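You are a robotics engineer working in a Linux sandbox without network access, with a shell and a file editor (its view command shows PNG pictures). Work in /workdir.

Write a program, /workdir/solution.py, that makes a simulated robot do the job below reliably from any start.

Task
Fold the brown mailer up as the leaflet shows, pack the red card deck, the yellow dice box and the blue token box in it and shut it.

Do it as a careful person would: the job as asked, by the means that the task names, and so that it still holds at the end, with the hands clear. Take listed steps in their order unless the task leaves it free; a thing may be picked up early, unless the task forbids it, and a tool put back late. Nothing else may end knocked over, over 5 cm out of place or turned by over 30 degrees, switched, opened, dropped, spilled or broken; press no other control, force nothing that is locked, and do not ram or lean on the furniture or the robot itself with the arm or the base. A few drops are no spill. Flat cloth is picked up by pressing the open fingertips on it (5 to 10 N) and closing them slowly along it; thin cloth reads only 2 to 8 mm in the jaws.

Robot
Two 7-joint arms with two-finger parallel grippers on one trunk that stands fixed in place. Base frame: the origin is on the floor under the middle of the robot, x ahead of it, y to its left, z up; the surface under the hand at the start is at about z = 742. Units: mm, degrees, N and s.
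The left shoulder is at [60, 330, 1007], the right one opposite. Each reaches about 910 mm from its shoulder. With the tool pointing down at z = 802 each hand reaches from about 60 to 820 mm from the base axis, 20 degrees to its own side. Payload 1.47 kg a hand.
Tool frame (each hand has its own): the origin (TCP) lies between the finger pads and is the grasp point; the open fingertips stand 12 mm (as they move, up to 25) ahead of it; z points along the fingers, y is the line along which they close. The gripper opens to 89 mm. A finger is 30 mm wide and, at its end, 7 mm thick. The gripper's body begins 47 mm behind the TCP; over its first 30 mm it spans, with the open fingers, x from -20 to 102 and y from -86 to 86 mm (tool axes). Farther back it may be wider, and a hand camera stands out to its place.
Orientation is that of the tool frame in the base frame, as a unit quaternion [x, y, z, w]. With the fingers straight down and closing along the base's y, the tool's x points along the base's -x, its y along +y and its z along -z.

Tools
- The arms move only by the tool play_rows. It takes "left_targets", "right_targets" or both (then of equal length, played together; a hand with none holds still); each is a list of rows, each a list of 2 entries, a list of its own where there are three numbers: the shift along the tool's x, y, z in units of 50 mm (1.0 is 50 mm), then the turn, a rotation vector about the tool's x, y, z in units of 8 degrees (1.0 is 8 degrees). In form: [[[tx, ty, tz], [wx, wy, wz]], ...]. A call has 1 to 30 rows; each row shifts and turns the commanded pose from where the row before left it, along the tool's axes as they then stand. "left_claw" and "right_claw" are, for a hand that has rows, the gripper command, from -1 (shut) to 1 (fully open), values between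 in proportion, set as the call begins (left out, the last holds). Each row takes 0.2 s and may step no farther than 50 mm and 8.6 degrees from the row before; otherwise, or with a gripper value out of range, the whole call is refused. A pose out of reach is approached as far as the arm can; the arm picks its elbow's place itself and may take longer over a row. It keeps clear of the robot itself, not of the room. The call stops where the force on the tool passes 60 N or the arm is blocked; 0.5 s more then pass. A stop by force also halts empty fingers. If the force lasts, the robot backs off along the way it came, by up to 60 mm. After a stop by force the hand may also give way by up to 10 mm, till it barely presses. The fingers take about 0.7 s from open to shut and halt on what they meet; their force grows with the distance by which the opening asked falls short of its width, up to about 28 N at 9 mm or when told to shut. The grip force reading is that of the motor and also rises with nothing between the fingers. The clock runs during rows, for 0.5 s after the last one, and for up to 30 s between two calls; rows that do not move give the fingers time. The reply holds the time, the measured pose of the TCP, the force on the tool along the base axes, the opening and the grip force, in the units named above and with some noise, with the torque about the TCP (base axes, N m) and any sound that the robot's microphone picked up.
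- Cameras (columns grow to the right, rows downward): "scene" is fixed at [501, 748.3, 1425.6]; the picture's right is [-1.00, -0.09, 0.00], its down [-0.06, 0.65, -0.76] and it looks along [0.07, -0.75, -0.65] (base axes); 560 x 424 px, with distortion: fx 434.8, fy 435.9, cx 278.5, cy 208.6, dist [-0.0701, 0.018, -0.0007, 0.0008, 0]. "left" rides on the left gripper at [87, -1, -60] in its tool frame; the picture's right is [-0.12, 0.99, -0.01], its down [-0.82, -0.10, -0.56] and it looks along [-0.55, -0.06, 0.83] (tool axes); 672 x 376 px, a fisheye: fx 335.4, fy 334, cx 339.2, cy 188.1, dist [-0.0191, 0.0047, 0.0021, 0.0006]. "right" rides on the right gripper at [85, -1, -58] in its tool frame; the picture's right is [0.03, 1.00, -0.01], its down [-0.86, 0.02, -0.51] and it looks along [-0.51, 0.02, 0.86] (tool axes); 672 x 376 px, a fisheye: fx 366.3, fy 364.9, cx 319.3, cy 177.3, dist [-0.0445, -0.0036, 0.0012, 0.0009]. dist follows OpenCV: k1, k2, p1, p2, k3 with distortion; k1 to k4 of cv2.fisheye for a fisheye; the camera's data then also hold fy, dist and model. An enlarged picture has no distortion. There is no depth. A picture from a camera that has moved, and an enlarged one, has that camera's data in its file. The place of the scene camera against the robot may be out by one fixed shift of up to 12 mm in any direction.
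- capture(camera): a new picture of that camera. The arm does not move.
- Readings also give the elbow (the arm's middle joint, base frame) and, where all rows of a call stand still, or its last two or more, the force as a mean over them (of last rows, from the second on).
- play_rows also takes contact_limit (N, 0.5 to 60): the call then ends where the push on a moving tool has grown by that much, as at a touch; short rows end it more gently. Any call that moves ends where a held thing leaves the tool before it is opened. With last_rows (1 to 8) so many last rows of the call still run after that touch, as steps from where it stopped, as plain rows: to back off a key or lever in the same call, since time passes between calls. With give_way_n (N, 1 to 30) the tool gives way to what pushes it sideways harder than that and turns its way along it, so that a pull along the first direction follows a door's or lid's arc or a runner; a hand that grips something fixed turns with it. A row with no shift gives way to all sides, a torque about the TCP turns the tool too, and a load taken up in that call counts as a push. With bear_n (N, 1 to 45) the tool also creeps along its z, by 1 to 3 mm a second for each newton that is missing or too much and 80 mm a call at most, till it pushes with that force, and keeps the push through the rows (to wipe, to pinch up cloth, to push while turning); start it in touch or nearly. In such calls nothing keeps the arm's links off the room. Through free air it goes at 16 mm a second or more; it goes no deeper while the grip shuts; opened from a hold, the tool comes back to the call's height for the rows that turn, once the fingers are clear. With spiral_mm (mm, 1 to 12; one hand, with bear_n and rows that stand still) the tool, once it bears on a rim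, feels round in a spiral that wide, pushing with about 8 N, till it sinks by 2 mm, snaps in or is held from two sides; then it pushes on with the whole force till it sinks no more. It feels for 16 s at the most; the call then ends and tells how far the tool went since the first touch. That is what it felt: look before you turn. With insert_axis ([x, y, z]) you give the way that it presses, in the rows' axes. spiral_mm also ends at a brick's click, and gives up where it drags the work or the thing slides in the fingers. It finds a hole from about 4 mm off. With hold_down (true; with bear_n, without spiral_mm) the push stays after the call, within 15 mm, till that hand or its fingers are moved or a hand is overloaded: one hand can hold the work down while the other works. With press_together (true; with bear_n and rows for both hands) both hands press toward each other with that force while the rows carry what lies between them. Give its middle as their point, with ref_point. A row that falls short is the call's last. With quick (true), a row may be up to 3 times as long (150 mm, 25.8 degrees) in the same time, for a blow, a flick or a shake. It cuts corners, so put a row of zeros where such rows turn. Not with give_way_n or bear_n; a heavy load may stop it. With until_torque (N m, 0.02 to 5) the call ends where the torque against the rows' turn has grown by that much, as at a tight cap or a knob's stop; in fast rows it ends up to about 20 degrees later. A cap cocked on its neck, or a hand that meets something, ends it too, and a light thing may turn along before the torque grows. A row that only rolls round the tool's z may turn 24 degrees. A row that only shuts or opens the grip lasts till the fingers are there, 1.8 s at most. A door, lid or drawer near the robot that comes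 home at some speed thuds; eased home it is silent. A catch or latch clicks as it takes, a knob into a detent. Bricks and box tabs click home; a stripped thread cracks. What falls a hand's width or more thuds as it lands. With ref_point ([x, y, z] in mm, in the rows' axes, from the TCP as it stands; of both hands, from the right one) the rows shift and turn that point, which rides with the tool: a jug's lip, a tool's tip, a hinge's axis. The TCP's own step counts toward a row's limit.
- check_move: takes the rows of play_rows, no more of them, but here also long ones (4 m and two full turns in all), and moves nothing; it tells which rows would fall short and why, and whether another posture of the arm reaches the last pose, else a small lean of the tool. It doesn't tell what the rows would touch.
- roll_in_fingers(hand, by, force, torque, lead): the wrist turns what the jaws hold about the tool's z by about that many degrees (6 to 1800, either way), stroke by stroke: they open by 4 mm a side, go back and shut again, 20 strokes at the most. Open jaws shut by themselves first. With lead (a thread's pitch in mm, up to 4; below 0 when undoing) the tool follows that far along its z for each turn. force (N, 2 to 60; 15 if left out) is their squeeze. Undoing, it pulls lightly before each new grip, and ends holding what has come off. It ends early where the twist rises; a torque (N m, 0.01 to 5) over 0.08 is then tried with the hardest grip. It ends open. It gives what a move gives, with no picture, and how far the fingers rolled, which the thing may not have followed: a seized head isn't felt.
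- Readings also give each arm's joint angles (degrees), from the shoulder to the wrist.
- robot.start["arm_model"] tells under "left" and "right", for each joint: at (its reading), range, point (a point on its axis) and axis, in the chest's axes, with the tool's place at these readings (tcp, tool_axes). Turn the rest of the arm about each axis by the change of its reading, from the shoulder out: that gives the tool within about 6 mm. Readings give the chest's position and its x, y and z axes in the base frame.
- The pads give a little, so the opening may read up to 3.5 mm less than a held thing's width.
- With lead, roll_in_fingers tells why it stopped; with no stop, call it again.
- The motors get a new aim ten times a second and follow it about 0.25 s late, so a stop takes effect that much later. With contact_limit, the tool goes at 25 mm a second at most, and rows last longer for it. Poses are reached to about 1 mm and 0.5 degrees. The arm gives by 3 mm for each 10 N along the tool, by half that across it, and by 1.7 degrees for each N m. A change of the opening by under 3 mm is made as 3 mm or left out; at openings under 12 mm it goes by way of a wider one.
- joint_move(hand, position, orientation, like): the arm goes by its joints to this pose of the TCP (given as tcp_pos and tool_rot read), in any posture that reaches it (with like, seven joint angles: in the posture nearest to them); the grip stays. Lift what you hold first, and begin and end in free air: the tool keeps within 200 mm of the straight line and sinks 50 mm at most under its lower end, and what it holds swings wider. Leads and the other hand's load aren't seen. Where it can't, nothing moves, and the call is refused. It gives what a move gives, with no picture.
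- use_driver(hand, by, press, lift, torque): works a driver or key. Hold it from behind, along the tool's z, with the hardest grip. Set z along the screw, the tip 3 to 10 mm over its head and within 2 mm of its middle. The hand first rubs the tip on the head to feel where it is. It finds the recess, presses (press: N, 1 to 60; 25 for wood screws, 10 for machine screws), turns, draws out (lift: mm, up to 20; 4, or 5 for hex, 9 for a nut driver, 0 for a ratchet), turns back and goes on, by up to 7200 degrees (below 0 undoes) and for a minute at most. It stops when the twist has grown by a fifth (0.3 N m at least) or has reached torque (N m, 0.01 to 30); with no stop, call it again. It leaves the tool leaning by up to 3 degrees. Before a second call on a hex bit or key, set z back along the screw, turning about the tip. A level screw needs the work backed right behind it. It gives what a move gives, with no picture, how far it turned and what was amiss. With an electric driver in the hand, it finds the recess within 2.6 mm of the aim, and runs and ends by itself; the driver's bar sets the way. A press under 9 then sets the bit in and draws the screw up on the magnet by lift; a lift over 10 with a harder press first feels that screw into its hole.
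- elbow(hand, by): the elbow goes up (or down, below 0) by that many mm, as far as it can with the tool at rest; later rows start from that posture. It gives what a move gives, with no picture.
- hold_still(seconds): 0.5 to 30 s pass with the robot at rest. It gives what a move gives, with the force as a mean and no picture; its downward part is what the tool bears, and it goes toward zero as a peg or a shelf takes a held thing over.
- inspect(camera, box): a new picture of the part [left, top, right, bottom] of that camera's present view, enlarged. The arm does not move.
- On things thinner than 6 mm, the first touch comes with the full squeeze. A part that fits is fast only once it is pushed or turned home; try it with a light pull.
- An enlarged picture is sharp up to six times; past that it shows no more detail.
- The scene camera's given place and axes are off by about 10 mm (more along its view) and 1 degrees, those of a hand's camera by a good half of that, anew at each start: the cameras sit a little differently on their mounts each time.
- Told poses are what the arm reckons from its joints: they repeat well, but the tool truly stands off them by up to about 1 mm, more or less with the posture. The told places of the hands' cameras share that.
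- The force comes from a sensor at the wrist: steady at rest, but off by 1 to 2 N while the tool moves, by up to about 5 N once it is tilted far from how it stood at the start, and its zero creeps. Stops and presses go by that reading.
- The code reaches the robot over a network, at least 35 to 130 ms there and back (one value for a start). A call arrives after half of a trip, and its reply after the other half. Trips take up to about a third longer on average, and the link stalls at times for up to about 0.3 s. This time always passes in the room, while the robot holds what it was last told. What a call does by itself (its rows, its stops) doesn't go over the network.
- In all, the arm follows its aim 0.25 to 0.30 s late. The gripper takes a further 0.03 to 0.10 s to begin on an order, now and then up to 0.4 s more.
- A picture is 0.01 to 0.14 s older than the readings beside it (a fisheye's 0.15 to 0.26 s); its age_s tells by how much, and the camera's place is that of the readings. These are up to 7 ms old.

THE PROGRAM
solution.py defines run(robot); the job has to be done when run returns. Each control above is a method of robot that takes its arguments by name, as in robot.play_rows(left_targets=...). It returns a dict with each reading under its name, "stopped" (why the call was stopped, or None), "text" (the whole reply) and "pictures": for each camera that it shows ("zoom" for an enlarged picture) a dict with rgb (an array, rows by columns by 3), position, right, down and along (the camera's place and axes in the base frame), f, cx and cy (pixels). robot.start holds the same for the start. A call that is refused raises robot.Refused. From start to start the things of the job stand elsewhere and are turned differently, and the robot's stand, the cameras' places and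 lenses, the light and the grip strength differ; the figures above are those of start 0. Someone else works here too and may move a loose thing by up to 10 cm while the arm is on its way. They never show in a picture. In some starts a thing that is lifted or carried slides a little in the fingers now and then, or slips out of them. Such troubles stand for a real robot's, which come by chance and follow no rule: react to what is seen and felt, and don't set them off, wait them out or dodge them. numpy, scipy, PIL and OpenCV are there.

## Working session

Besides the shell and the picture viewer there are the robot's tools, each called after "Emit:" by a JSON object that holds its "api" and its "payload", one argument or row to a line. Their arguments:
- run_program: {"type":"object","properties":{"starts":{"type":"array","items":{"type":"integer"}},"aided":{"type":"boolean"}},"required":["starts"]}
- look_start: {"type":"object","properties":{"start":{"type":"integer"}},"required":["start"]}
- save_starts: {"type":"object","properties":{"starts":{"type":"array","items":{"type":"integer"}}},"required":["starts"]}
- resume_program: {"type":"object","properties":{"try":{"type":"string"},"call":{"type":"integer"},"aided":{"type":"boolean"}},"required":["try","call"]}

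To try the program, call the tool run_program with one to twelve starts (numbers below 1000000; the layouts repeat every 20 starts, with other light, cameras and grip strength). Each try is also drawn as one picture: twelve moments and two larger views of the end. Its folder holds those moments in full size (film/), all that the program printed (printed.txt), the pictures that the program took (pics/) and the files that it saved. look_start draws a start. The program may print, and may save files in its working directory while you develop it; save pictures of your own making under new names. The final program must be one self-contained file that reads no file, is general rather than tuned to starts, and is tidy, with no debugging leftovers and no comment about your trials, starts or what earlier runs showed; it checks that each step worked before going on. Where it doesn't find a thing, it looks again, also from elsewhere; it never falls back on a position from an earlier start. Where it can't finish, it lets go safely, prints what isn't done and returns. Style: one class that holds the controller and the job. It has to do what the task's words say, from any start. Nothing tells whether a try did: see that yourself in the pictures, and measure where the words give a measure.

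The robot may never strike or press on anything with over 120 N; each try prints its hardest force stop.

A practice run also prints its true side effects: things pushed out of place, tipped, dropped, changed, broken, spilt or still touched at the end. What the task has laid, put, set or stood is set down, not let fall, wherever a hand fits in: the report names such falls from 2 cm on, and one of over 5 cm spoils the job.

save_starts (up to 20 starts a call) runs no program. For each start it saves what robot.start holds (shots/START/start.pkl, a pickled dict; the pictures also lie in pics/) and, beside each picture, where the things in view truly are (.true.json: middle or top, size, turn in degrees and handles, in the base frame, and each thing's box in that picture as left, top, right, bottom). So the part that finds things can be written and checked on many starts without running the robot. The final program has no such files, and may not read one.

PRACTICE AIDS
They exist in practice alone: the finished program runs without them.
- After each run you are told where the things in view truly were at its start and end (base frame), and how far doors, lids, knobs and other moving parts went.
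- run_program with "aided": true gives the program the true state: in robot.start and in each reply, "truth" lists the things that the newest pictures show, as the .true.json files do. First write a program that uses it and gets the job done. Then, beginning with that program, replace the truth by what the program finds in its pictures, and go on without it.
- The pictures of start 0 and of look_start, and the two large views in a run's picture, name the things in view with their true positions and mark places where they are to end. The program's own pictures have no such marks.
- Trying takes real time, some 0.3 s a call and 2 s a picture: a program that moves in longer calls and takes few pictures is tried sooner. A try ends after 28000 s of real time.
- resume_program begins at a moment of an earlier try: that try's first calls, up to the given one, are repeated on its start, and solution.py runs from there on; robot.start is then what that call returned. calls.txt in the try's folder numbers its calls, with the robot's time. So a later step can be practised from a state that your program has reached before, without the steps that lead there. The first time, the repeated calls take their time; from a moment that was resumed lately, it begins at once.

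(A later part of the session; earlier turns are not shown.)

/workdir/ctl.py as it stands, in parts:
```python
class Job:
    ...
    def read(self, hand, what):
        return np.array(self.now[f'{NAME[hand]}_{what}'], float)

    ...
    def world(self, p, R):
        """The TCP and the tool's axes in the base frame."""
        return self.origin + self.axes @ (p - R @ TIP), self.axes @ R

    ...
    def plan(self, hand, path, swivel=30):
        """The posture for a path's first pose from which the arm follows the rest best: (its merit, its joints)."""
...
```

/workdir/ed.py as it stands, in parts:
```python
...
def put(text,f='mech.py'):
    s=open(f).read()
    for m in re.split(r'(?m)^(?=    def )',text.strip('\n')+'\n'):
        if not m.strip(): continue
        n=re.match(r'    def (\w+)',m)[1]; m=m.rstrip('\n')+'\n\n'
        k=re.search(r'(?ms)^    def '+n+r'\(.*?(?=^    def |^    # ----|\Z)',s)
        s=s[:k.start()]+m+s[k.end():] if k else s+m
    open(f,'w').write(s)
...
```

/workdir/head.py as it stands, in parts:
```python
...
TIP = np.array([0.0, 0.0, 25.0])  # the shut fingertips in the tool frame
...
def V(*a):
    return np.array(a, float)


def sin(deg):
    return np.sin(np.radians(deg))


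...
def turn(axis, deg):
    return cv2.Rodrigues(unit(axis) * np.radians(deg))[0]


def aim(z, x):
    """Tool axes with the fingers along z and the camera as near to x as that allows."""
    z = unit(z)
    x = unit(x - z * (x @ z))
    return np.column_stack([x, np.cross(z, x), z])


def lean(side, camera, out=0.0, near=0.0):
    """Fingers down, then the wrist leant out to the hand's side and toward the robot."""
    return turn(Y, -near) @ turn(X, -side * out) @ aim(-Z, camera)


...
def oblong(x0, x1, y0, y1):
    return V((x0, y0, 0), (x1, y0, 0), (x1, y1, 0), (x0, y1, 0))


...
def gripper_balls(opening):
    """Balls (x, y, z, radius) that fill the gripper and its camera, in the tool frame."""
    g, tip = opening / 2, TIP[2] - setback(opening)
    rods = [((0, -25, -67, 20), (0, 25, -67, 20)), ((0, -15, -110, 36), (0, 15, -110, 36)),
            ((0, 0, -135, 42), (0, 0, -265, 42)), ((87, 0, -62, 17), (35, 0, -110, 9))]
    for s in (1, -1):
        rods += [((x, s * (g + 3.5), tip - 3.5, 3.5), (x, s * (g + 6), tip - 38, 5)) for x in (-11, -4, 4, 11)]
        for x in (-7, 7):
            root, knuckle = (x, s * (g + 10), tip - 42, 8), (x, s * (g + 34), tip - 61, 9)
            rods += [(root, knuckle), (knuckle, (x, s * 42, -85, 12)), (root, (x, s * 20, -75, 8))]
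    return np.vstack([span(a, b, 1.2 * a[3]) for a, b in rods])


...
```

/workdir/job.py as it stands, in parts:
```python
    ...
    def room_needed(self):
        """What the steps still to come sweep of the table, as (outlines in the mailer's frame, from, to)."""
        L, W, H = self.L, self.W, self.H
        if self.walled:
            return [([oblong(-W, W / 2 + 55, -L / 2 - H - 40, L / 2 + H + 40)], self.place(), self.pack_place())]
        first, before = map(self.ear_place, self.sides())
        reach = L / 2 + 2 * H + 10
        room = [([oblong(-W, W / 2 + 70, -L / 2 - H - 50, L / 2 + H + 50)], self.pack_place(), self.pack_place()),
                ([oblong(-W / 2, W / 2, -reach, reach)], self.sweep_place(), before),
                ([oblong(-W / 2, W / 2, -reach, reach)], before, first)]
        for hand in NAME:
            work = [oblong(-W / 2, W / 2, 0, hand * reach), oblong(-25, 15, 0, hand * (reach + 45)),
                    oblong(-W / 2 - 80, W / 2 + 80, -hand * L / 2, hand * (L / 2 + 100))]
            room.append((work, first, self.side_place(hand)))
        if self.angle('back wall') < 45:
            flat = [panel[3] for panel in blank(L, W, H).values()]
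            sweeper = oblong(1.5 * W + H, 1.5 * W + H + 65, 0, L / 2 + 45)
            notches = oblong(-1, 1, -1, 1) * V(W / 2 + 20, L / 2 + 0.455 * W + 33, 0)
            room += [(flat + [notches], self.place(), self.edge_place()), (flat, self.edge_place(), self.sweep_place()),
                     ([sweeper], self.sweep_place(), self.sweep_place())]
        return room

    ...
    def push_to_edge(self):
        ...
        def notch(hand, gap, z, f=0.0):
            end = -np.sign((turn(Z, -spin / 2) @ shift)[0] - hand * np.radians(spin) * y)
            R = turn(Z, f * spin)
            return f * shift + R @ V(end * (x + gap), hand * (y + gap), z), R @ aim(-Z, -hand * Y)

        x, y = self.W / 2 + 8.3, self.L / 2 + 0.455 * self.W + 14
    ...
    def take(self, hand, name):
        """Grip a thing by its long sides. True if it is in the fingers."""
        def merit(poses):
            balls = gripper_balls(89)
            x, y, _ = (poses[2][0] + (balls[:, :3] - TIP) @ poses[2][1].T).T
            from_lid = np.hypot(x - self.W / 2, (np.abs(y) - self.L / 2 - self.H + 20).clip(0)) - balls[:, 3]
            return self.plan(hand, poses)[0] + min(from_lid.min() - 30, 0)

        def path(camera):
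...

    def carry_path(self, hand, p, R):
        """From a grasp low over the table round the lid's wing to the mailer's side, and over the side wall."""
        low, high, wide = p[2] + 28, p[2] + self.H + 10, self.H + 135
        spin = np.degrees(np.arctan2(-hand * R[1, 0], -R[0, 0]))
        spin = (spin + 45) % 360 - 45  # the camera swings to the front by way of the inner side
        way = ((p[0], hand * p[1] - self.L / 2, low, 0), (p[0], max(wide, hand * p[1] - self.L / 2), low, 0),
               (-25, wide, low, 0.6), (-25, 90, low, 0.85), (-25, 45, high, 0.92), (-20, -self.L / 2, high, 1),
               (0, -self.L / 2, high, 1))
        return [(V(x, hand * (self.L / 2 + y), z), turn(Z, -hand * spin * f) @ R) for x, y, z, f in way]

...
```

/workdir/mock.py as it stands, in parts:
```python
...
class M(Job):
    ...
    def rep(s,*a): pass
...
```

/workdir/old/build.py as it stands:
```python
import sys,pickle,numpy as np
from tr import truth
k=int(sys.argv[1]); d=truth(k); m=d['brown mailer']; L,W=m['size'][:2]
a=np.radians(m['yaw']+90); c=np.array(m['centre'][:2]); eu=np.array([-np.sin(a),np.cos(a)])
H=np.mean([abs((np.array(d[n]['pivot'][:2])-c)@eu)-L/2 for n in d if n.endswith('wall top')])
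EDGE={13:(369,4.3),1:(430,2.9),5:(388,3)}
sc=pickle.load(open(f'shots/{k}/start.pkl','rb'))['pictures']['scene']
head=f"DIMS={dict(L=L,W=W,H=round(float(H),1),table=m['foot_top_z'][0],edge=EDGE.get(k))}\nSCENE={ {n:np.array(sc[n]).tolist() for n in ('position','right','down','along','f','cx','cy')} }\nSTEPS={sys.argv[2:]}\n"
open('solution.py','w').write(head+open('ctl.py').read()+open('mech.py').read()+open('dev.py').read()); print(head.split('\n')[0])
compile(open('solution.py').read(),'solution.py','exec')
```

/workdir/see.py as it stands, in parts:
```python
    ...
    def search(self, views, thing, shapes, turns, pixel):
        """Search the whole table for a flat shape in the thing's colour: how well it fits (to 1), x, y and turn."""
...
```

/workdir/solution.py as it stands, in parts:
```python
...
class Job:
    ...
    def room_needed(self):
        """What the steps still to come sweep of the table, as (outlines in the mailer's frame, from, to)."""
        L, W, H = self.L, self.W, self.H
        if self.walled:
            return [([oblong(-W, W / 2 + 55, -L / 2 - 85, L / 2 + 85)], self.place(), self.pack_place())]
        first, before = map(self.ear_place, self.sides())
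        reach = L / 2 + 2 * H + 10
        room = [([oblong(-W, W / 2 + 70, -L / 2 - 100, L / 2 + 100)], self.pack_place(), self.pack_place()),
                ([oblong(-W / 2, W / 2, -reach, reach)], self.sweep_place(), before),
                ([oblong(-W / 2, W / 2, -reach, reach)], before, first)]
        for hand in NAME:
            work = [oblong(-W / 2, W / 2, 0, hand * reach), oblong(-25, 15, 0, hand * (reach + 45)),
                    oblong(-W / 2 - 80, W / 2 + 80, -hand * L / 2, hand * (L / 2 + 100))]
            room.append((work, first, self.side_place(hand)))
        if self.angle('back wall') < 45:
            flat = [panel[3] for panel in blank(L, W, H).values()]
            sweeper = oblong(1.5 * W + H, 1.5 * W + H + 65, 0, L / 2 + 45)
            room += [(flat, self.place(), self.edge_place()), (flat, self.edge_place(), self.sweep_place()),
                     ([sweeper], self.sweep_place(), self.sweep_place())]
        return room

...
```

```bash
cd /workdir && cat see.py tail.py dev.py
```

```text
    # ---- seeing

    def balls(self, hand):
        """Balls (x, y, z, radius) that hold the arm and its gripper, in the base frame."""
        points = self.skeleton(hand, self.read(hand, 'joint angles'))[2]
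        R = Rot.from_quat(self.read(hand, 'tool_rot')).as_matrix()
        grip = gripper_balls(self.read(hand, 'opening')) + V(0, 0, 0, 3)
        grip[:, :3] = grip[:, :3] @ R.T + self.read(hand, 'tcp_pos')
        arm = [span((*points[i], r), (*points[j], r), 40) for i, j, r in ((1, 3, 85), (3, 4, 100), (4, 6, 80))]
        return np.vstack([grip] + arm)

    def project(self, view, points, state=None):
        """Pixels of points of the base frame, with the camera's mounting error taken out."""
        state = state or self.state
        fix = V(*[state.get((view['camera'], i), 0.0) for i in range(6)])
        d = ((points - view['position']) @ view['axes'] - fix[:3]) @ cv2.Rodrigues(np.radians(fix[3:]))[0]
        xy = d[..., :2] / np.maximum(d[..., 2:], 1e-3)
        r, k = np.linalg.norm(xy, axis=-1, keepdims=True) + 1e-9, view.get('dist')
        if view.get('model') == 'fisheye':
            t = np.arctan(r)
            xy = xy * t * np.polyval([k[3], k[2], k[1], k[0], 1], np.minimum(t, 1.25) ** 2) / r
        elif k is not None:
            xy = xy * np.polyval([k[4], k[1], k[0], 1], np.minimum(r * r, 1.5))
        return np.clip(xy * (view['f'], view.get('fy', view['f'])) + (view['cx'], view['cy']), -5e3, 5e3)

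    def view(self, camera, pictures):
        """A picture with the things' colours and the robot's own parts marked in it."""
        kind = 'zoom' if 'zoom' in pictures else camera
        view = dict(pictures[kind], camera=camera)
        view['axes'] = np.column_stack([view['right'], view['down'], view['along']])
        rgb = view['smooth'] = cv2.GaussianBlur(view['rgb'].astype(np.float32), (0, 0), 0.8) + 12
        ratios = -np.diff(np.log(rgb))
        if kind not in self.grey:
            plain = ratios[(rgb.max(2) > 60) & (np.abs(ratios).sum(2) < 0.6)]
            self.grey[kind] = np.median(plain[plain.sum(1) < np.percentile(plain.sum(1), 20) + 0.25], 0)
        a, b = np.moveaxis(ratios - self.grey[kind], 2, 0)
        hue, strength = np.degrees(np.arctan2(b, a)), np.hypot(a, b)
        for thing, (low, high, weak, strong) in COLOURS.items():
            mask = ((hue > low) & (hue < high) & (strength > weak) & (strength < strong)).astype(np.uint8)
            if thing in ITEMS:  # fill in their labels
                joined = cv2.morphologyEx(mask, cv2.MORPH_CLOSE, np.ones((5, 5)))
                for contour in cv2.findContours(joined, cv2.RETR_EXTERNAL, cv2.CHAIN_APPROX_SIMPLE)[0]:
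                    cv2.fillConvexPoly(mask, cv2.convexHull(contour), 1)
            view[thing] = mask.astype(np.float32)
        free = cv2.erode((rgb.max(2) > 18).astype(np.uint8), np.ones((5, 5)), borderValue=0)
        for hand in NAME:
            balls = self.balls(hand)
            d = (balls[:, :3] - view['position']) @ view['axes']
            ahead = (d[:, 2] > 0.3 * np.linalg.norm(d, axis=1)) & (d[:, 2] > balls[:, 3])
            for uv, radius, depth in zip(self.project(view, balls[ahead, :3]), balls[ahead, 3], d[ahead]):
                depth = np.sqrt(depth[2] * np.linalg.norm(depth))
                cv2.circle(free, (int(uv[0]), int(uv[1])), int(view['f'] * radius / depth) + 2, 0, -1)
        view['free'] = free.astype(np.float32)
        return view

    def corners(self, state, thing=MAILER):
        """The corners of a thing's panels in the base frame: [face, corner, xyz]. A box is one thick panel."""
        if thing in ITEMS:
            x, y, a, floor, *size = (state[thing, n] for n in ('x', 'y', 'turn', 'floor', 'L', 'W', 'H'))
            cube = oblong(-0.5, 0.5, -0.5, 0.5) + V([Z], [0 * Z])
            return cube * size @ turn(Z, a).T + V(x, y, state['table'] + floor)
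        panels = folded(state).values()
        faces = np.array([np.vstack([c + side * 1.5 * n for c, n in panels]) for side in (1, -1)])
        return faces @ turn(Z, state['turn']).T + V(state['x'], state['y'], state['table'])

    def rims(self, thing=MAILER):
        """Weights that turn the corners into points round each panel; each point's panel; which are no corners."""
        weights, owners, on_edge, first = [], [], [], 0
        outlines = self.corners(self.state, thing)[:1] if thing in ITEMS else [c for c, _ in folded(self.state).values()]
        eye = np.eye(sum(map(len, outlines)))
        for k, outline in enumerate(outlines):
            for i in range(len(outline)):
                j = (i + 1) % len(outline)
                n = int(np.linalg.norm(outline[j] - outline[i]) / 7) + 1
                weights += [eye[first + i] * (1 - f) + eye[first + j] * f for f in np.arange(n) / n]
                owners += [k] * n
                on_edge += [False] + [True] * (n - 1)
            first += len(outline)
        return np.array(weights), np.array(owners), np.array(on_edge), thing

    def outline(self, view, state, rims):
        """The model drawn into a view: its mask, and the points on its silhouette with their face and normal."""
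        weights, owners, on_edge, thing = rims
        uv = self.project(view, weights @ self.corners(state, thing), state)
        mask, normals = np.zeros(view['free'].shape, np.uint8), np.zeros_like(uv[0])
        for k in range(owners[-1] + 1):
            loops = uv[:, owners == k]
            for loop in loops:
                cv2.fillPoly(mask, [np.round(loop * 8).astype(np.int32)], 1, shift=3)
            loop = loops.mean(0)
            way = np.sign(cv2.contourArea(loop.astype(np.float32), oriented=True))
            normals[owners == k] = unit(np.roll(loop, -1, 0) - np.roll(loop, 1, 0))[:, ::-1] * (way, -way)
        face = ((uv[1] - uv[0]) * normals).sum(1) > 0
        uv = np.where(face[:, None], uv[1], uv[0])
        mask = mask.astype(np.float32)
        keep = on_edge & (sample(mask, uv + V(2.5, 5)[:, None, None] * normals).max(0) < 0.3)
        keep &= sample(view['free'], uv + V(-3, 3)[:, None, None] * normals).min(0) > 0.9
        return mask, np.flatnonzero(keep), face[keep].astype(int), uv[keep], normals[keep]

    @staticmethod
    def borders(view, inside, uv, normals, reach):
        """How far along each normal the picture passes from inside to outside; nan where it does not."""
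        steps = np.arange(-reach - 3, reach + 4)
        line = uv[:, None] + steps[:, None] * normals[:, None]
        inside, rgb = sample(inside, line), sample(view['smooth'], line)
        thing, ground = (unit((rgb * part[..., None]).sum(1)) for part in (inside, 1 - inside))
        tint = unit(thing - ground * (thing * ground).sum(1, keepdims=True))  # blind to shadows on the ground
        contrast = (rgb * tint[:, None]).sum(2)
        drop = contrast[:, 2:-4] - contrast[:, 4:-2]
        fits = (inside[:, :-6] > 0.5) & (inside[:, 6:] < 0.5) & (drop > 3)
        fits[:, 1:-1] &= (drop[:, 1:-1] >= drop[:, :-2]) & (drop[:, 1:-1] > drop[:, 2:])
        best = (fits * drop / (1 + np.abs(steps[3:-3]) / 4))[:, 1:-1].argmax(1) + 1
        a, b, c = (drop[np.arange(len(uv)), best + i] for i in (-1, 0, 1))
        return np.where(fits[np.arange(len(uv)), best], steps[best + 3] + 0.5 * (c - a) / np.maximum(2 * b - a - c, 1e-3), np.nan)

    def fit(self, views, free, reaches=(16, 12, 8, 5, 3, 3), thing=MAILER):
        """Fit the free values ({name: how far it may be out}) to a thing's outline. The share that matches."""
        state, rims, names = self.state, self.rims(thing), list(free)
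        first, slack = V(*[state.get(n, 0.0) for n in names]), V(*free.values())
        values = first.copy()
        for reach in reaches:
            trials = [{**state, n: v + 0.1} for n, v in zip(names, values)]
            shapes = [rims[0] @ self.corners(trial, thing) for trial in trials]
            misses, slopes = [np.zeros(0)], [np.zeros((0, len(names)))]
            for view in views:
                _, points, faces, uv, normals = self.outline(view, state, rims)
                if len(points):
                    halo = view['camera'], 'halo'  # how far blur and shadow put every edge outward, in pixels
                    misses.append(self.borders(view, view[thing], uv, normals, reach) - state.get(halo, 0.0))
                    moved = [self.project(view, shape[faces, points], trial) for trial, shape in zip(trials, shapes)]
                    slopes.append(((moved - uv) * normals).sum(2).T / 0.1 + [n == halo for n in names])
            miss, J = np.nan_to_num(np.concatenate(misses), nan=1e3), np.vstack(slopes)
            weight = 0.3 / (1 + (miss / (reach / 2)) ** 2) ** 2
            step = np.linalg.solve((J.T * weight) @ J + np.diag(slack ** -2), J.T @ (weight * miss) + (first - values) / slack ** 2)
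            values += step
            state.update(zip(names, values))
        return (np.abs(miss - J @ step) < 2).sum() / max(len(miss), 25)

    def mismatch(self, views, state, rims):
        """How many pixels speak against the model in this state."""
        return sum((np.abs(self.outline(view, state, rims)[0] - view[MAILER]) * view['free']).sum() for view in views)

    def from_above(self, views, layer, height, pixel):
        """The views' layers laid onto a level plane and averaged; also the plane's points."""
        grid = table_grid(height, pixel)
        total, count = 0.0, 1e-3
        for view in views:
            uv = self.project(view, grid)
            free = sample(view['free'], uv)
            total, count = total + (free.T * sample(layer(view), uv).T).T, count + free
        return (total.T / count.T).T.astype(np.float32), grid

    def find_blank(self, views):
        flat = [corners for corners, _ in folded(self.state).values() if corners[:, 2].max() < 20]
        score, *place = self.search(views, MAILER, flat, range(-90, 91, 3), 5.0)
        self.state.update(zip(PLACE, place))
        return score > 0.45

    def search(self, views, thing, shapes, turns, pixel):
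        """Search the whole table for a flat shape in the thing's colour: how well it fits (to 1), x, y and turn."""
        plan, grid = self.from_above(views, lambda view: view[thing], self.table + 12 * (thing in ITEMS), pixel)
        half, found = int(max(np.linalg.norm(shape, axis=1).max() for shape in shapes) / pixel) + 8, []
        for a in turns:
            inner = np.zeros((2 * half + 1,) * 2, np.float32)
            for shape in shapes:
                cv2.fillPoly(inner, [np.round((shape @ turn(Z, a).T)[:, 1::-1] / pixel + half).astype(np.int32)], 1)
            ring = cv2.dilate(inner, np.ones((13, 13))) - inner
            score = cv2.filter2D(plan, -1, inner / inner.sum() - ring / ring.sum(), borderType=cv2.BORDER_CONSTANT)
            found.append((score.max(), *grid[np.unravel_index(score.argmax(), score.shape)][:2], float(a)))
        return max(found)

    def find_item(self, views, name):
        """Search the table for one of the things to pack, and measure it. True if it is there."""
        size = V(*ITEMS[name])
        shape = oblong(-0.5, 0.5, -0.5, 0.5) * size
        score, *place = self.search(views, name, [shape], range(0, 180, 10), 3.0)
        if score < 0.5:
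            return False
        self.state.update({(name, n): value for n, value in zip([*PLACE, 'floor', *'LWH'], [*place, 0.0, *size])})
        free = {(name, n): slack for n, slack in {**PLACE, 'L': 6, 'W': 4, 'H': 0.7}.items()}
        return self.fit(views, free, (10, 8, 5, 3, 3), name) > 0.4

    def find_edge(self, views):
        """The table's front edge, as its x at y = 0 and its turn."""
        evidence, count = 0.0, 1e-3
        for view in views:
            rgb, grid = self.from_above([view], lambda view: np.log(view['smooth']), self.table, 2.0)
            bare = self.from_above([view], lambda view: 1 - view[MAILER], self.table, 2.0)[0]
            bare = cv2.erode((bare > 0.95).astype(np.float32), np.ones((9, 15)))
            step = cv2.blur(np.roll(rgb, -2, 0) - np.roll(rgb, 2, 0), (15, 1))
            step = np.abs(step.mean(2)) + 4 * np.abs(np.diff(step)).sum(2)
            evidence, count = evidence + bare * step / (step + 0.15), count + bare
        x, y = grid[..., 0], grid[..., 1]
        near, found = np.abs(y - self.origin[1]) < 400, []
        for a in np.arange(-25, 25, 0.4):
            line = np.round((x + np.tan(np.radians(a)) * y)[near] / 2).astype(int).clip(0)
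            score = np.bincount(line, evidence[near]) / (np.bincount(line, count[near]) + 100)
            score[:130] = score[int((self.origin[0] + np.tan(np.radians(a)) * self.origin[1]) / 2):] = 0
            found.append((score.max(), 2.0 * score.argmax(), a))
        self.edge = max(found)[1:]

    def pictures(self, *hands):
        """Views from these hands' cameras and, enlarged round the mailer, from the scene camera."""
        self.wait(0.5)
        centre = self.project(self.scene, self.origin + self.axes @ V(50, 0, 70))
        half = 340 * self.scene['f'] / np.linalg.norm(self.origin - self.scene['position'])
        box = np.clip([centre - half, centre + half], 0, self.scene['free'].shape[::-1]).astype(int).ravel().tolist()
        return [self.capture(NAME[hand]) for hand in hands] + [self.view('scene', self.robot.inspect(camera='scene', box=box)['pictures'])]

    def capture(self, camera):
        return self.view(camera, self.robot.capture(camera=camera)['pictures'])

    def climb(self, views, steps):
        """Change the named values ({name: step}) for as long as the model then covers the card better."""
        rims = self.rims()
        least = self.mismatch(views, self.state, rims)
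        for moves in ((1, -1, 2, -2, -4, -6, -8), (0.4, -0.4), (0.15, -0.15)):
            before = np.inf
            while least < before:
                before = least
                for name, step in steps.items():
                    for move in moves[:4] if name in PLACE else moves:
                        trial = {**self.state, name: self.angle(name) + move * step}
                        cost = self.mismatch(views, trial, rims) if name in PLACE or trial[name] > -60 else np.inf
                        if cost < least - 30 - 30 * abs(move):
                            least, self.state = cost, trial

    def angle(self, crease):
        return self.state.get(crease, 0.0)

    def scan(self, views):
        """Try every place and turn near the expected one, and take that at which the model lies wholly on card."""
        weights, owners = self.rims()[:2]
        rim = weights @ self.corners(self.state).mean(0) - self.origin
        points = (0.7 * rim + 0.3 * np.array([rim[owners == k].mean(0) for k in owners]))[::5]
        shifts = np.array([(x, y, 0) for x in range(-135, 136, 15) for y in range(-135, 136, 15)])
        against = [cv2.blur(view['free'] * (0.75 - view[MAILER]), (9, 9)) for view in views]
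        found = []
        for a in range(-96, 97, 8):
            trials = points @ turn(Z, a).T + self.origin + shifts[:, None]
            cost = sum(sample(layer, self.project(view, trials)).sum(1) for view, layer in zip(views, against))
            found.append((cost.min(), *(self.place() + shifts[cost.argmin()] + a * Z)))
        self.state.update(zip(PLACE, min(found)[1:]))

    def locate(self, views, creases=(), other=None):
        """Fit the mailer's place and its creases' angles to the views. The share of its outline that matches.

        The named creases may be far from what is expected; `other` is how they stand if the last step failed.
        """
        def refine(guess, anywhere=False):
            self.state = dict(guess)
            if anywhere:
                self.scan(views)
                self.climb(views, {'x': 15, 'y': 15, 'turn': 6})
            self.fit(views, PLACE, (16, 10))
            self.climb(views, {name: 16 for name in creases + ('back wall',) * anywhere if name in loose})
            share = self.fit(views, {**PLACE, **loose})
            return self.mismatch(views, self.state, rims), share, self.state

        loose = {name: 4 for name in folded(self.state) if name not in self.locked}
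        rims, guesses = self.rims(), [self.state] + ([{**self.state, **other}] if other else [])
        found = [refine(min(guesses, key=lambda guess: self.mismatch(views, guess, rims)))]
        if found[0][1] < 0.8:
            if 5 < guesses[-1].get('back wall', 0) < 45:
                guesses += [{**guesses[-1], 'back wall': a, 'lid': 0, 'base': rock} for a, rock in ((24, 0), (24, 24), (9, 9))]
            found += [refine(guess, True) for guess in guesses]
        _, share, self.state = min(found, key=lambda fit: fit[0])
        self.rep_look(views, share)
        return share

    def look(self, *creases, other=None):
        """Find the mailer anew, if need be with the hands out of the way."""
        expected = self.state
        for _ in range(2):
            views = self.pictures(LEFT, RIGHT)
            if self.locate(views, creases, other) > 0.6:
                return views
            self.state = expected
            self.rest(*[hand for hand in NAME if hand != self.holder])
        raise RuntimeError('the mailer is not to be seen')

    def moved(self):
        """Whether the mailer has left the place that the hands were sent to."""
        before = self.state
        if self.locate(self.pictures(LEFT, RIGHT)) < 0.5:
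            self.state = before
            return True
        return any(abs(self.state[name] - before[name]) > slack for name, slack in PLACE.items())

    # ---- the whole job

    def steps(self):
        """The steps in the leaflet's order, each with what is still to do from it on."""
        yield 'finding the mailer', self.survey
        yield 'raising the front wall', lambda: self.long_wall('front wall', self.front_wall, 85)
        yield 'raising the back wall', lambda: self.long_wall('back wall', self.back_wall, 79)
        first, second = self.sides()
        for hand in (second, first):
            yield f'folding the {NAME[hand]} ears', lambda: self.ears(hand)
        for hand in (first, second):
            yield f'rolling the {NAME[hand]} side wall', lambda: self.side_wall(hand)
        yield 'setting the mailer down', self.set_down
        for name in ITEMS:
            yield f'packing the {name}', lambda: self.pack(name)
        for hand in (RIGHT, LEFT):
            yield f'folding the {NAME[hand]} wing', lambda: self.wing(hand)
        yield 'shutting the lid', self.shut

    def back_off(self):
        """Let go of the mailer and lift the hands clear of it."""
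        self.holder, self.carrying = None, False
        self.sync(LEFT, RIGHT)
        for hand in NAME:
            if self.tip(hand)[2] < 280:
                self.grip(hand, self.read(hand, 'opening') + 20)
                self.go({hand: self.shifted(hand, -70 * self.pose(hand)[1][:, 2])}, step=10, contact_limit=15)
                p, R = self.pose(hand)
                self.go({hand: (V(*p[:2], 280), R)}, {hand: 0}, step=20)

    def attempt(self, step):
        """Do a step; where it goes wrong, let go, look afresh and take it up again."""
        for tries_left in (3, 2, 1, 0):
            try:
                return step()
            except (RuntimeError, self.robot.Refused):
                self.rep_trouble()
                self.back_off()
                if not tries_left or self.edge is None:
                    raise
                self.rest(LEFT, RIGHT)
                self.look()

    def run(self):
        for what, step in self.steps():
            try:
                self.attempt(step)
            except (RuntimeError, self.robot.Refused) as trouble:
                print(f'Not done: {what} and all that follows it, because {trouble}.')
                return
        print('Done: the mailer is folded, packed and shut.')


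def run(robot):
    Job(robot).run()

import pickle,time
np.set_printoptions(precision=1,suppress=True,linewidth=200)
SH=lambda n:''.join(w[0] for w in n.split()).upper()
class Spy:
    def __init__(s,robot):
        s.robot=robot; s.Refused=robot.Refused; s.truth={}; s.fresh={}; s.n=0; s.start=robot.start; s.note(s.start); s.f=open('log.txt','w')
        if 'arm_model' not in s.start: s.start=dict(s.hold_still(seconds=0.5),arm_model=None)
    def log(s,*a): print(*a,file=s.f,flush=True)
    def note(s,r,add=False):
        t={t['name'].replace('brown mailer ',''):t for t in r.get('truth',[])}; s.fresh={**s.fresh,**t} if add else t; s.truth.update(t)
    def __getattr__(s,name):
        def f(**kw):
            r=getattr(s.robot,name)(**kw); s.n+=1; s.note(r,name in('capture','inspect'))
            if name in('play_rows','joint_move','hold_still'):
                extra=[l[:100] for l in r['text'].split('\n') if not l.startswith(('left_','right_','time','chest','left joints','right joints','stops so'))]
                if extra: s.log('   #',s.n,extra)
            return r
        return f
class Dev(Job):
    def ang(s):
        F=s.robot.fresh; m=F.get('brown mailer')
        return ' '.join(f"{SH(n)}={t['now']:.0f}" for n,t in sorted(F.items()) if 'now' in t and abs(t['now'])>1.5 and (abs(t['now']-90)>1.5 or n in('lid','tuck flap')))+(f" M={s.axes.T@(V(*m['centre'])-s.origin)} {m['yaw']+90-s.state['turn']:.0f} t{m['tilt']}" if m else '')
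    def rep(s,tag,*hands):
        s.robot.log(f"[{s.robot.n} {s.now['time']:.0f}s]",tag,*[f"{NAME[h][0]}:{s.tip(h)} f{s.force(h)} o{s.read(h,'opening'):.0f}" for h in hands],s.ang())
    def rep_look(s,views,share):
        F=s.robot.fresh; m=F.get('brown mailer')
        s.robot.log(f"[{s.robot.n} {s.now['time']:.0f}s] LOOK {share:.2f} {s.place()}",f"err{s.place()-V(*m['centre'][:2],m['yaw']+90)}" if m else '',*[f"{SH(n)}={s.angle(n):.0f}"+(f"({F[n]['now']:.0f})" if n in F and abs(F[n]['now']-s.angle(n))>2.5 else '') for n in list(blank(1,1,1))[1:] if min(abs(s.angle(n)),abs(s.angle(n)-90))>2.5 or n in F and abs(F[n]['now']-s.angle(n))>2.5])
        pickle.dump(dict(s.saved(),now={k:v for k,v in s.now.items() if k!='pictures'},truth=F),open(f'look{s.robot.n:03d}.pkl','wb'))
    def rep_items(s,name=None,share=0):
        o=[]
        for n in [name] if name else [n for n in ITEMS if n not in s.packed]:
            e=V(*[s.state.get((n,i),0) for i in('x','y','turn','L','W')]); t=s.robot.fresh.get(n)
            if t: e-=V(*t['centre'][:2],t['yaw'],*t['size'][:2]); e[2]=(e[2]+90)%180-90
            o.append(f"{n[:3]}{' err' if t else ''}{e}")
        s.robot.log(f'[{s.robot.n}] items {share:.2f}',*o)
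    def rep_trouble(s):
        import traceback; s.robot.log(traceback.format_exc(-3)[-400:]); s.rep('RETRY',LEFT,RIGHT); s.robot.log(s.read(1,'joint angles'),s.read(-1,'joint angles'))
    def saved(s):
        d={k:v for k,v in s.__dict__.items() if k not in('robot','now','aimed','scene')}
        d['scene']={k:v for k,v in s.scene.items() if np.size(v)<20}; return d
def run(robot):
    s=Dev(Spy(robot)); t0=time.process_time()
    if SAVED:
        s.__dict__.update(pickle.loads(SAVED)); s.scene['free']=np.zeros((424,560))
    for i,(what,step) in enumerate(s.steps()):
        if not FIRST<=i<=LAST: continue
        s.robot.log('==',i,what,'after call',s.robot.n)
        if i: pickle.dump(s.saved(),open(f'step{i}.pkl','wb'))
        try: s.attempt(step)
        except (RuntimeError,robot.Refused) as e:
            print('TROUBLE',i,what,e); s.rep(f'TROUBLE {e}',LEFT,RIGHT); s.robot.log(s.read(1,'joint angles'),s.read(-1,'joint angles')); s.pictures(LEFT,RIGHT); break
        if i==0: s.robot.log('dims',V(s.L,s.W,s.H,s.table),V(*s.edge))
    print('cpu',round(time.process_time()-t0))
```

```bash
cd /workdir && cat mock.py build.py ed.py sm.py lg
```

```text
"""Kinematic mock over the layouts: python3 mock.py "range(20)" [threshold scale]"""
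import pickle,sys,inspect,build
from kin import Arm
from t1 import truth,trueH
exec(build.source())
np.set_printoptions(precision=0,suppress=True,linewidth=200)
EDG=pickle.load(open('edges.pkl','rb')); C,B=130,270
DIS={0:[(525,-495,C),(675,-525,B)],1:[(816,370,B),(675,-615,C)],2:[(750,600,C),(660,-540,B)],3:[(945,240,B),(540,-750,B),(411,-677,C)],4:[(810,-470,B),(714,-470,B),(457,-413,C)],5:[(750,660,B),(585,-510,B)],6:[(990,120,C),(570,-760,B)],7:[(615,615,B)],8:[(675,-650,B),(585,-660,B),(397,-588,B)],9:[(576,480,C),(810,-510,B)],10:[(900,-700,C)],11:[(816,486,C),(825,-534,C),(615,-600,B),(516,-600,B)],12:[(600,570,B),(675,-591,C)],13:[(1000,-400,C)],14:[(720,630,B),(750,-570,B)],15:[(840,444,B)],16:[(690,-690,B),(465,-744,B)],17:[(604,-327,C)],18:[(870,-444,C)],19:[(684,294,C),(810,195,C)]}
def seg(a,b,r0,r1,d=30): return span((*a,r0),(*b,r1),d)
def gap(A,B): return (np.linalg.norm(A[:,None,:3]-B[None,:,:3],axis=2)-A[:,None,3]-B[None,:,3]).min()
GB={}
def swivel(h,P):
    u=unit(P[4]-P[1]); up=unit(Z-u*u[2]); e=P[3]-P[1]
    return np.degrees(np.arctan2(e@np.cross(up,u)*(1 if h=='left' else -1),e@up))
def card_gap(job,S):
    P=(S[:,:3]-job.origin)@job.axes; best=(1e3,'')
    for name,(c,n) in folded(job.state).items():
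        if c[:,2].max()<8: continue
        e=np.roll(c,-1,0)-c; d=P[:,None]-c; t=((d*e).sum(2)/(e*e).sum(1)).clip(0,1); edge=np.linalg.norm(d-t[...,None]*e,axis=2).min(1)
        w=(d*np.cross(n,e)).sum(2); ins=(w>=0).all(1)|(w<=0).all(1); g=np.where(ins,np.abs(d[:,0]@n),edge)-S[:,3]-1.5; best=min(best,(g.min(),f'{name} r{S[g.argmin(),3]:.0f}'))
    return best
class Mock:
    class Refused(Exception): pass
    def __init__(s,k):
        st=pickle.load(open(f'shots/{k}/start.pkl','rb')); s.k=k; s.A={h:Arm(st['arm_model'][h]) for h in('left','right')}
        s.q={h:a.q0.copy() for h,a in s.A.items()}; s.g={h:89. for h in s.A}; s.t=0; s.log={}; s.cmd={h:a.fk(a.q0)[:2] for h,a in s.A.items()}; s.start=dict(s.reply(),arm_model=st['arm_model']); s.S={}
    def reply(s):
        r={'stopped':None,'text':'','time':s.t,'chest position':[0,0,1007]}
        for h,(p,R) in s.cmd.items(): r.update({h+'_tcp_pos':p,h+'_tool_rot':Rot.from_matrix(R).as_quat(),h+'_contact_force':np.random.randn(3)*9,h+'_opening':s.g[h]+3,h+'_joint angles':s.q[h],h+'_elbow':s.A[h].fk(s.q[h])[2][3]})
        return r
    def spheres(s,h):
        p,R,P,A=s.A[h].fk(s.q[h]); g=round(s.g[h]); G=GB.setdefault(g,gripper_balls(g)) if g not in GB else GB[g]; G=np.hstack([G[:,:3]@R.T+p,G[:,3:]])
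        k=P[4]+A[4]*240*np.sign((P[3]-P[4])@A[4])
        return np.vstack([G,seg(P[3],k,55,45),seg(k,P[4],42,45),seg(P[4],P[6]-R[:,2]*((P[6]-P[4])@R[:,2]),50,45)]),P
    def check(s,err,kind):
        j=s.job; f=sys._getframe(2); names=[]
        while f.f_code.co_name in('call','go','move','travel','rest','grip','bear','elbow','approach'): names.append(f.f_code.co_name); f=f.f_back
        where=(s.step,f.f_lineno-OFF,f.f_code.co_name+'.'+names[-1])
        def note(key,v,info=''): s.log[where+(key,)]=min(s.log.get(where+(key,),(1e3,'')),(round(float(v)),info))
        for h in s.A:
            if h in err or h not in s.S: s.S[h]=s.spheres(h)
        big=lambda a:a[a[:,3]>4.9]
        note('arms',gap(big(s.S['left'][0]),big(s.S['right'][0]))-15)
        for h in err:
            q=s.q[h]; a,P=s.S[h]; c=h[0].upper(); m=np.minimum(q-s.A[h].lim[:,0],s.A[h].lim[:,1]-q)
            note(c+'J4',163-q[3]); note(c+'err',3-err[h]*300); note(c+'lim',m.min()-6,f'J{m.argmin()+1}')
            note(c+'body',min((np.hypot(np.maximum(a[:,0]-162,0),np.maximum(np.abs(a[:,2]-725)-15,0))-a[:,3]).min(),gap(np.vstack([big(a[:-20]),a[-5:]]),np.vstack([seg(P[0]-[0,0,260],P[0],60,60),seg(P[0],P[2],55,50)])))-20)
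            note(c+'tab',(a[a[:,3]>8.5,2]-a[a[:,3]>8.5,3]).min()-j.table-8)
            note(c+'wall',min((a[:,1]-a[:,3]).min(),P[2][1]-48)-min(-605,j.home[1]-600)-25)
            note(c+'dis',min((np.hypot(np.maximum(np.hypot(a[:,0]-x,a[:,1]-y)-50,0),np.maximum(a[:,2]-j.table-z,0))-a[:,3]).min() for x,y,z in DIS[s.k])-20)
            p_,_,_,A_=s.A[h].fk(q)
            if kind=='rows': note(c+'sing',150*np.linalg.svd(np.vstack([np.cross(A_,p_-P).T/300,A_.T]),compute_uv=False)[-1]-12,f'{q}')
            if kind=='joint': g=card_gap(j,a); note(c+'card',g[0]-20,g[1])
            elif ('move' in names or f.f_code.co_name in('lay_in','slide','lower')) and j.holder!={'L':1,'R':-1}[c]: g=card_gap(j,a[a[:,3]>5.5]); note(c+'card',g[0]-3,g[1])
    def play_rows(s,**k):
        hs=[h for h in s.A if h+'_targets' in k]
        for h in hs:
            if h+'_claw' in k: s.g[h]=(k[h+'_claw']+1)*44.5
        for i in range(len(k[hs[0]+'_targets'])):
            err={}
            for h in hs:
                t,w=map(np.array,k[h+'_targets'][i]); p,R=s.cmd[h]
                assert np.linalg.norm(t)<=1.0001 and np.linalg.norm(w)*8<=8.6,(t,w)
                s.cmd[h]=(p+R@t*50,R@Rot.from_rotvec(w*8,degrees=True).as_matrix())
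                if np.abs([t,w]).max()>1e-4: s.q[h],err[h]=s.A[h].ik(s.q[h],*s.cmd[h])
            s.t+=.2
            if err: s.check(err,'rows')
        s.t+=.6; return s.reply()
    def joint_move(s,hand,position,orientation,like):
        s.cmd[hand]=(V(*position),Rot.from_quat(orientation).as_matrix()); q,e=s.A[hand].ik(like,*s.cmd[hand],n=60); s.t+=1+np.abs(q-s.q[hand]).max()/40
        for s.q[hand] in np.linspace(s.q[hand],q,9)[1:]: s.check({hand:e},'joint')
        return s.reply()
    def elbow(s,hand,by):
        a=s.A[hand]; z0=a.fk(s.q[hand])[2][3][2]
        for i in range(200):
            p,R,P,A=a.fk(s.q[hand]); d=z0+by-P[3][2]
            if abs(d)<3: break
            n=np.linalg.svd(np.vstack([np.cross(A,p-P).T/300,A.T]))[2][-1]; dz=a.fk(s.q[hand]+n)[2][3][2]-P[3][2]
            s.q[hand],e=a.ik(s.q[hand]+n*np.sign(dz*d)*1.5,*s.cmd[hand])
        s.t+=2; return s.reply()
    def hold_still(s,seconds): s.t+=seconds; return s.reply()
OFF=sum(len(open(f+'.py').readlines()) for f in('head','ctl','see'))
class M(Job):
    def survey(s):
        T=truth(s.robot.k); m=T[MAILER]; s.state.update(x=m['centre'][0],y=m['centre'][1],turn=m['yaw']+90,table=m['centre'][2]-1.5,L=m['size'][0],W=m['size'][1],H=trueH(T)); s.home=s.origin; s.edge=EDG[s.robot.k]; s.slid=[]
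        for n in ITEMS: s.state.update({(n,i):v for i,v in zip([*PLACE,'floor',*'LWH'],[*T[n]['centre'][:2],T[n]['yaw'],0,*T[n]['size']])})
        s.go({h:s.pose(h) for h in NAME},dict.fromkeys(NAME,0)); s.rest(1,-1)
    def look(s,*a,**k): s.robot.t+=2
    def find_items(s): s.robot.t+=3
    def rep(s,*a): pass
    rep_items=capture=pictures=rep
    def fit(s,*a): return 0
    def still_there(s,*a): return True
    def moved(s): return False
    def slide(s,name,spot,n):
        s.slid.append(f"{name[:3]}{V(s.state[name,'x'],s.state[name,'y'])}>{spot[:2]}@{s.robot.step}"); Job.slide(s,name,spot,n); s.state[name,'x'],s.state[name,'y']=spot[:2]
def one(k):
    r=Mock(k); s=r.job=M(r)
    for i,(what,step) in enumerate(s.steps()):
        r.step=' '.join(what.split()[2:4])
        if i<=LAST:
            try: step()
            except RuntimeError as e: print(k,what,e)
    return k,r.log,r.t,s.slid
if __name__=='__main__':
    from multiprocessing import Pool
    LAST=int(sys.argv[2]) if len(sys.argv)>2 else 99; out={}
    for k,log,t,slid in Pool(2).map(one,eval(sys.argv[1])):
        if len(sys.argv)>3: print(k,round(t),*slid)
        for w,v in log.items():
            if v[0]<0: out.setdefault(w[1:],[]).append((v[0],k,v[1]))
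    for w in sorted(out):
        v=sorted(out[w]); ks=list(dict.fromkeys(k for _,k,_ in v)); print(*w,v[0][0],v[0][2],f'n={len(ks)}',ks[:6])
"""build.py [first last [run dir with stepN.pkl [lookNNN [state overrides]]]] | final"""
import sys,re,glob
def source(): return ''.join(open(f'/workdir/{f}.py').read() for f in('head','ctl','see','job','tail'))
if __name__=='__main__':
    a=sys.argv[1:]; s=source()
    if a==['final']: s=re.sub(r'(?m)^ *self\.rep(_\w+)?\(.*\n','',s)
    else:
        first,last=map(int,a[:2]) if a else (0,99)
        saved=None
        if first:
            import pickle
            d=pickle.load(open(f'runs/{a[2]}/'+(a[3] if len(a)>3 else f'step{first}')+'.pkl','rb')); d.pop('now',0); d.pop('truth',0)
            if len(a)>4: d['state'].update(eval(a[4]))
            saved=pickle.dumps(d)
        s+=f"FIRST,LAST,SAVED={first},{last},{saved!r}\n"+open('dev.py').read()
    compile(s,'solution.py','exec'); open('solution.py','w').write(s); print('built',len(s.split('\n')))
"""ed.sub(file, name, text): replace method(s) by name; text may hold several methods"""
import re
def put(text,f='mech.py'):
    s=open(f).read()
    for m in re.split(r'(?m)^(?=    def )',text.strip('\n')+'\n'):
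        if not m.strip(): continue
        n=re.match(r'    def (\w+)',m)[1]; m=m.rstrip('\n')+'\n\n'
        k=re.search(r'(?ms)^    def '+n+r'\(.*?(?=^    def |^    # ----|\Z)',s)
        s=s[:k.start()]+m+s[k.end():] if k else s+m
    open(f,'w').write(s)
def rep(a,b,f='mech.py'):
    s=open(f).read(); assert a in s,a; open(f,'w').write(s.replace(a,b))
"""sm.py run-prefix: the unusual lines of each log"""
import sys,glob,re
for d in sorted(glob.glob(f'runs/{sys.argv[1]}*')):
    L=open(d+'/log.txt').read().split('\n'); print('#####',d); step=''; shown=''
    cnt={}
    for l in L:
        if l.startswith('=='): step=l.split()[1]; cnt={}; continue
        m=re.match(r'\[\d+ \d+s\] (\S+)',l); tag=m[1] if m else ''
        cnt[tag]=cnt.get(tag,0)+1; odd=False
        if tag=='LOOK':
            e=re.search(r'err\[(.*?)\]',l); odd=float(l.split()[3])<0.7 or bool(e and max(abs(float(x)) for x in e[1].split())>3.5)
        elif tag in('RETRY','TROUBLE','caught'): odd=True
        elif l.startswith('   #'): odd=not re.search(r'left the tool|as was asked|heard: click',l) or 'thud' in l
        elif 'Error' in l or 'Refused' in l: odd=True
        elif m:
            e=re.search(r'M=\[(.*?)\] (\S+)',l)
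            odd=bool(e and tag not in('dragged','tilted') and (max(abs(float(x)) for x in e[1].split()[:2])>12 or abs(float(e[2]))>7))
            odd|=tag in('astride','150','b115','87','grasp','squared','b154','pinched') and cnt[tag]>1+(tag=='pinched' and step=='13')
            odd|=tag=='far' and cnt[tag]>2
        if odd: print(step,re.sub(r'\s+',' ',l)[:int(sys.argv[2]) if len(sys.argv)>2 else 190])
    print('last',re.sub(r'\s+',' ',[l for l in L if l][-1])[:150], '| slides',sum('] slide' in l for l in L),'drags',sum('dragged' in l for l in L))
#!/bin/sh
# lg run from to : compact log
sed -n "/== $2 /,/== $3 /p" runs/$1/log.txt | sed 's/  */ /g; s/\[ /[/g' | grep -v "left the tool\|^ [~^]\|File \"" 
```

```bash
cd /workdir && cat > e60.py <<'EOF'
import ed
f='job.py'
ed.rep("""            R = turn(Z, f * spin)
            return f * shift + R @ V(end * (x + gap), hand * (y + gap), z), R @ aim(-Z, -hand * Y)
""","""            R, near = turn(Z, f * spin), 12 * (end > 0)
            p = V(end * (x + gap), hand * (y + gap), z + 7 * sin(near))
            return f * shift + R @ p, R @ lean(hand, -hand * Y, near=near)
""",f)
ed.rep("oblong(-W, W / 2 + 55, -L / 2 - H - 40, L / 2 + H + 40)","oblong(-W, W / 2 + 55, -L / 2 - 85, L / 2 + 85)",f)
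ed.rep("oblong(-W, W / 2 + 70, -L / 2 - H - 50, L / 2 + H + 50)","oblong(-W, W / 2 + 70, -L / 2 - 100, L / 2 + 100)",f)
ed.rep("""        def merit(poses):
            balls = gripper_balls(89)
            x, y, _ = (poses[2][0] + (balls[:, :3] - TIP) @ poses[2][1].T).T
            from_lid = np.hypot(x - self.W / 2, (np.abs(y) - self.L / 2 - self.H + 20).clip(0)) - balls[:, 3]
            return self.plan(hand, poses)[0] + min(from_lid.min() - 30, 0)
""","""        def merit(poses):
            camera = self.world(poses[2][0] + 110 * poses[2][1][:, 0], poses[2][1])[0]
            astray = np.linalg.norm(camera - self.home) - 420
            return self.plan(hand, poses)[0] + min(self.off_lid(poses[2:7]) - 25, 0) - max(astray, 0)
""",f)
ed.put('''
    def off_lid(self, poses):
        """How far the gripper stays from the upright lid and its wings on its way through these poses."""
        balls = gripper_balls(75)
        points = np.array([p + (balls[:, :3] - TIP) @ R.T for p, R in poses])
        x, y, _ = np.moveaxis(np.linspace(points[:-1], points[1:], 8), -1, 0)
        return (np.hypot(x - self.W / 2, (np.abs(y) - self.L / 2 - self.H + 20).clip(0)) - balls[:, 3]).min()

    def carry_path(self, hand, p, R):
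        """From a grasp low over the table round the lid's wing to the mailer's side, and over the side wall."""
        low, high, out = p[2] + 28, p[2] + self.H + 10, hand * p[1] - self.L / 2
        spin = np.degrees(np.arctan2(-hand * R[1, 0], -R[0, 0]))
        spin = (spin + 45) % 360 - 45  # the camera swings to the front by way of the inner side
        for wide in range(100, 221, 20):
            way = ((p[0], out, low, 0), (p[0], max(wide, out), low, 0), (-25, wide, low, 0.6), (-25, 90, low, 0.85),
                   (-25, 45, high, 0.92), (-20, -self.L / 2, high, 1), (0, -self.L / 2, high, 1))
            path = [(V(x, hand * (self.L / 2 + y), z), turn(Z, -hand * spin * f) @ R) for x, y, z, f in way]
            if self.off_lid(path[1:4]) > 30:
                break
        return path
''',f)
s=open(f).read()
# move off_lid (appended at end) before carry_path
import re
m=re.search(r'(?ms)^    def off_lid\(.*?(?=^    def |^    # ----|\Z)',s); t=m[0]; s=s.replace(t,'')
s=s.replace('    def carry_path(',t+'    def carry_path(')
open(f,'w').write(s)
ed.rep("((87, 0, -62, 17), (35, 0, -110, 9))","((93, 0, -70, 21), (35, 0, -118, 9))",'head.py')
EOF
python3 e60.py && tail -5 job.py && OMP_NUM_THREADS=1 timeout 560 python3 mock.py "range(20)" 10 v
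```

```text
            self.tuck()
            if self.lid() > 85:
                return
        raise RuntimeError('the lid does not stay shut')

0 553 red[476. 301.]>[620. 345.]@front wall blu[ 754. -122.]>[ 730. -275.]@front wall
1 507
2 506
3 565 blu[826.  52.]>[680. 195.]@front wall yel[ 468. -482.]>[ 445. -540.]@front wall red[ 626. -414.]>[ 645. -470.]@front wall
4 525 red[ 473. -225.]>[ 535. -245.]@front wall
5 518
6 603 yel[788.  15.]>[725.  80.]@front wall red[ 525. -533.]>[ 510. -565.]@front wall blu[ 556. -422.]>[ 365. -530.]@front wall yel[725.  80.]>[525. 190.]@red card
7 564 yel[624. 408.]>[625. 440.]@front wall blu[774. -74.]>[ 745. -145.]@front wall blu[ 745. -145.]>[ 695. -100.]@back wall
8 526 red[682. 248.]>[705. 250.]@front wall
9 526 yel[ 515. -329.]>[ 515. -410.]@front wall
10 503
11 537 yel[ 849. -301.]>[ 755. -285.]@front wall yel[ 755. -285.]>[ 715. -250.]@back wall
12 510
13 524 red[ 532. -316.]>[ 530. -355.]@front wall
14 509
15 572 blu[766. 222.]>[705. 190.]@front wall red[ 657. -430.]>[ 665. -455.]@front wall yel[ 475. -411.]>[ 370. -470.]@front wall
16 548 yel[ 532. -520.]>[ 620. -475.]@front wall red[664. 124.]>[690. 140.]@front wall
17 599 blu[ 657. -134.]>[ 700. -165.]@front wall yel[832.  37.]>[775. -55.]@front wall red[739. 499.]>[700. 490.]@front wall yel[775. -55.]>[ 560. -120.]@red card yel[ 560. -120.]>[ 570. -150.]@red card
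18 517 yel[ 573. -216.]>[ 555. -260.]@front wall
19 601 yel[637. 132.]>[725.  75.]@front wall red[ 524. -528.]>[ 515. -565.]@front wall blu[ 623. -437.]>[ 645. -465.]@front wall yel[725.  75.]>[525. 185.]@red card
190 slide.go Rcard -3 right lid wing r12 n=1 [17]
350 front_wall.approach LJ4 -1  n=1 [13]
350 front_wall.approach Ltab -5  n=13 [0, 1, 3, 6, 8, 9]
350 front_wall.approach Rtab -5  n=7 [2, 4, 5, 7, 14, 17]
352 front_wall.go Ltab -5  n=13 [0, 1, 3, 6, 8, 9]
352 front_wall.go Rtab -5  n=7 [2, 4, 5, 7, 14, 17]
382 start_back_wall.move Ldis -5  n=1 [19]
408 back_wall.go Lsing -3 [ -67.    5.   90.  135.   52.   44. -104.] n=1 [0]
439 ear.approach Lcard -1 left front ear r8 n=4 [8, 9, 16, 17]
439 ear.approach Rcard -1 right front ear r8 n=4 [8, 9, 16, 17]
439 ear.approach Rwall -15  n=2 [2, 14]
445 ear.move Rwall -24  n=2 [2, 14]
481 raise_side.go Rsing -6 [ -75.    3.   88.  133.   15.   45. -165.] n=1 [16]
529 straddle.go arms -1  n=1 [11]
561 roll.move Lsing -5 [ -56.   -0.   83.  127.    0.   53. -153.] n=3 [14, 7, 4]
561 roll.move Rsing -3 [ -56.   -2.   83.  127.    2.   53. -155.] n=1 [15]
674 lower.go Lcard -3 front wall r18 n=1 [8]
674 lower.go Rcard -1 front wall r18 n=1 [19]
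683 lay_in.go Lcard -2 left lid wing r21 n=1 [6]
```

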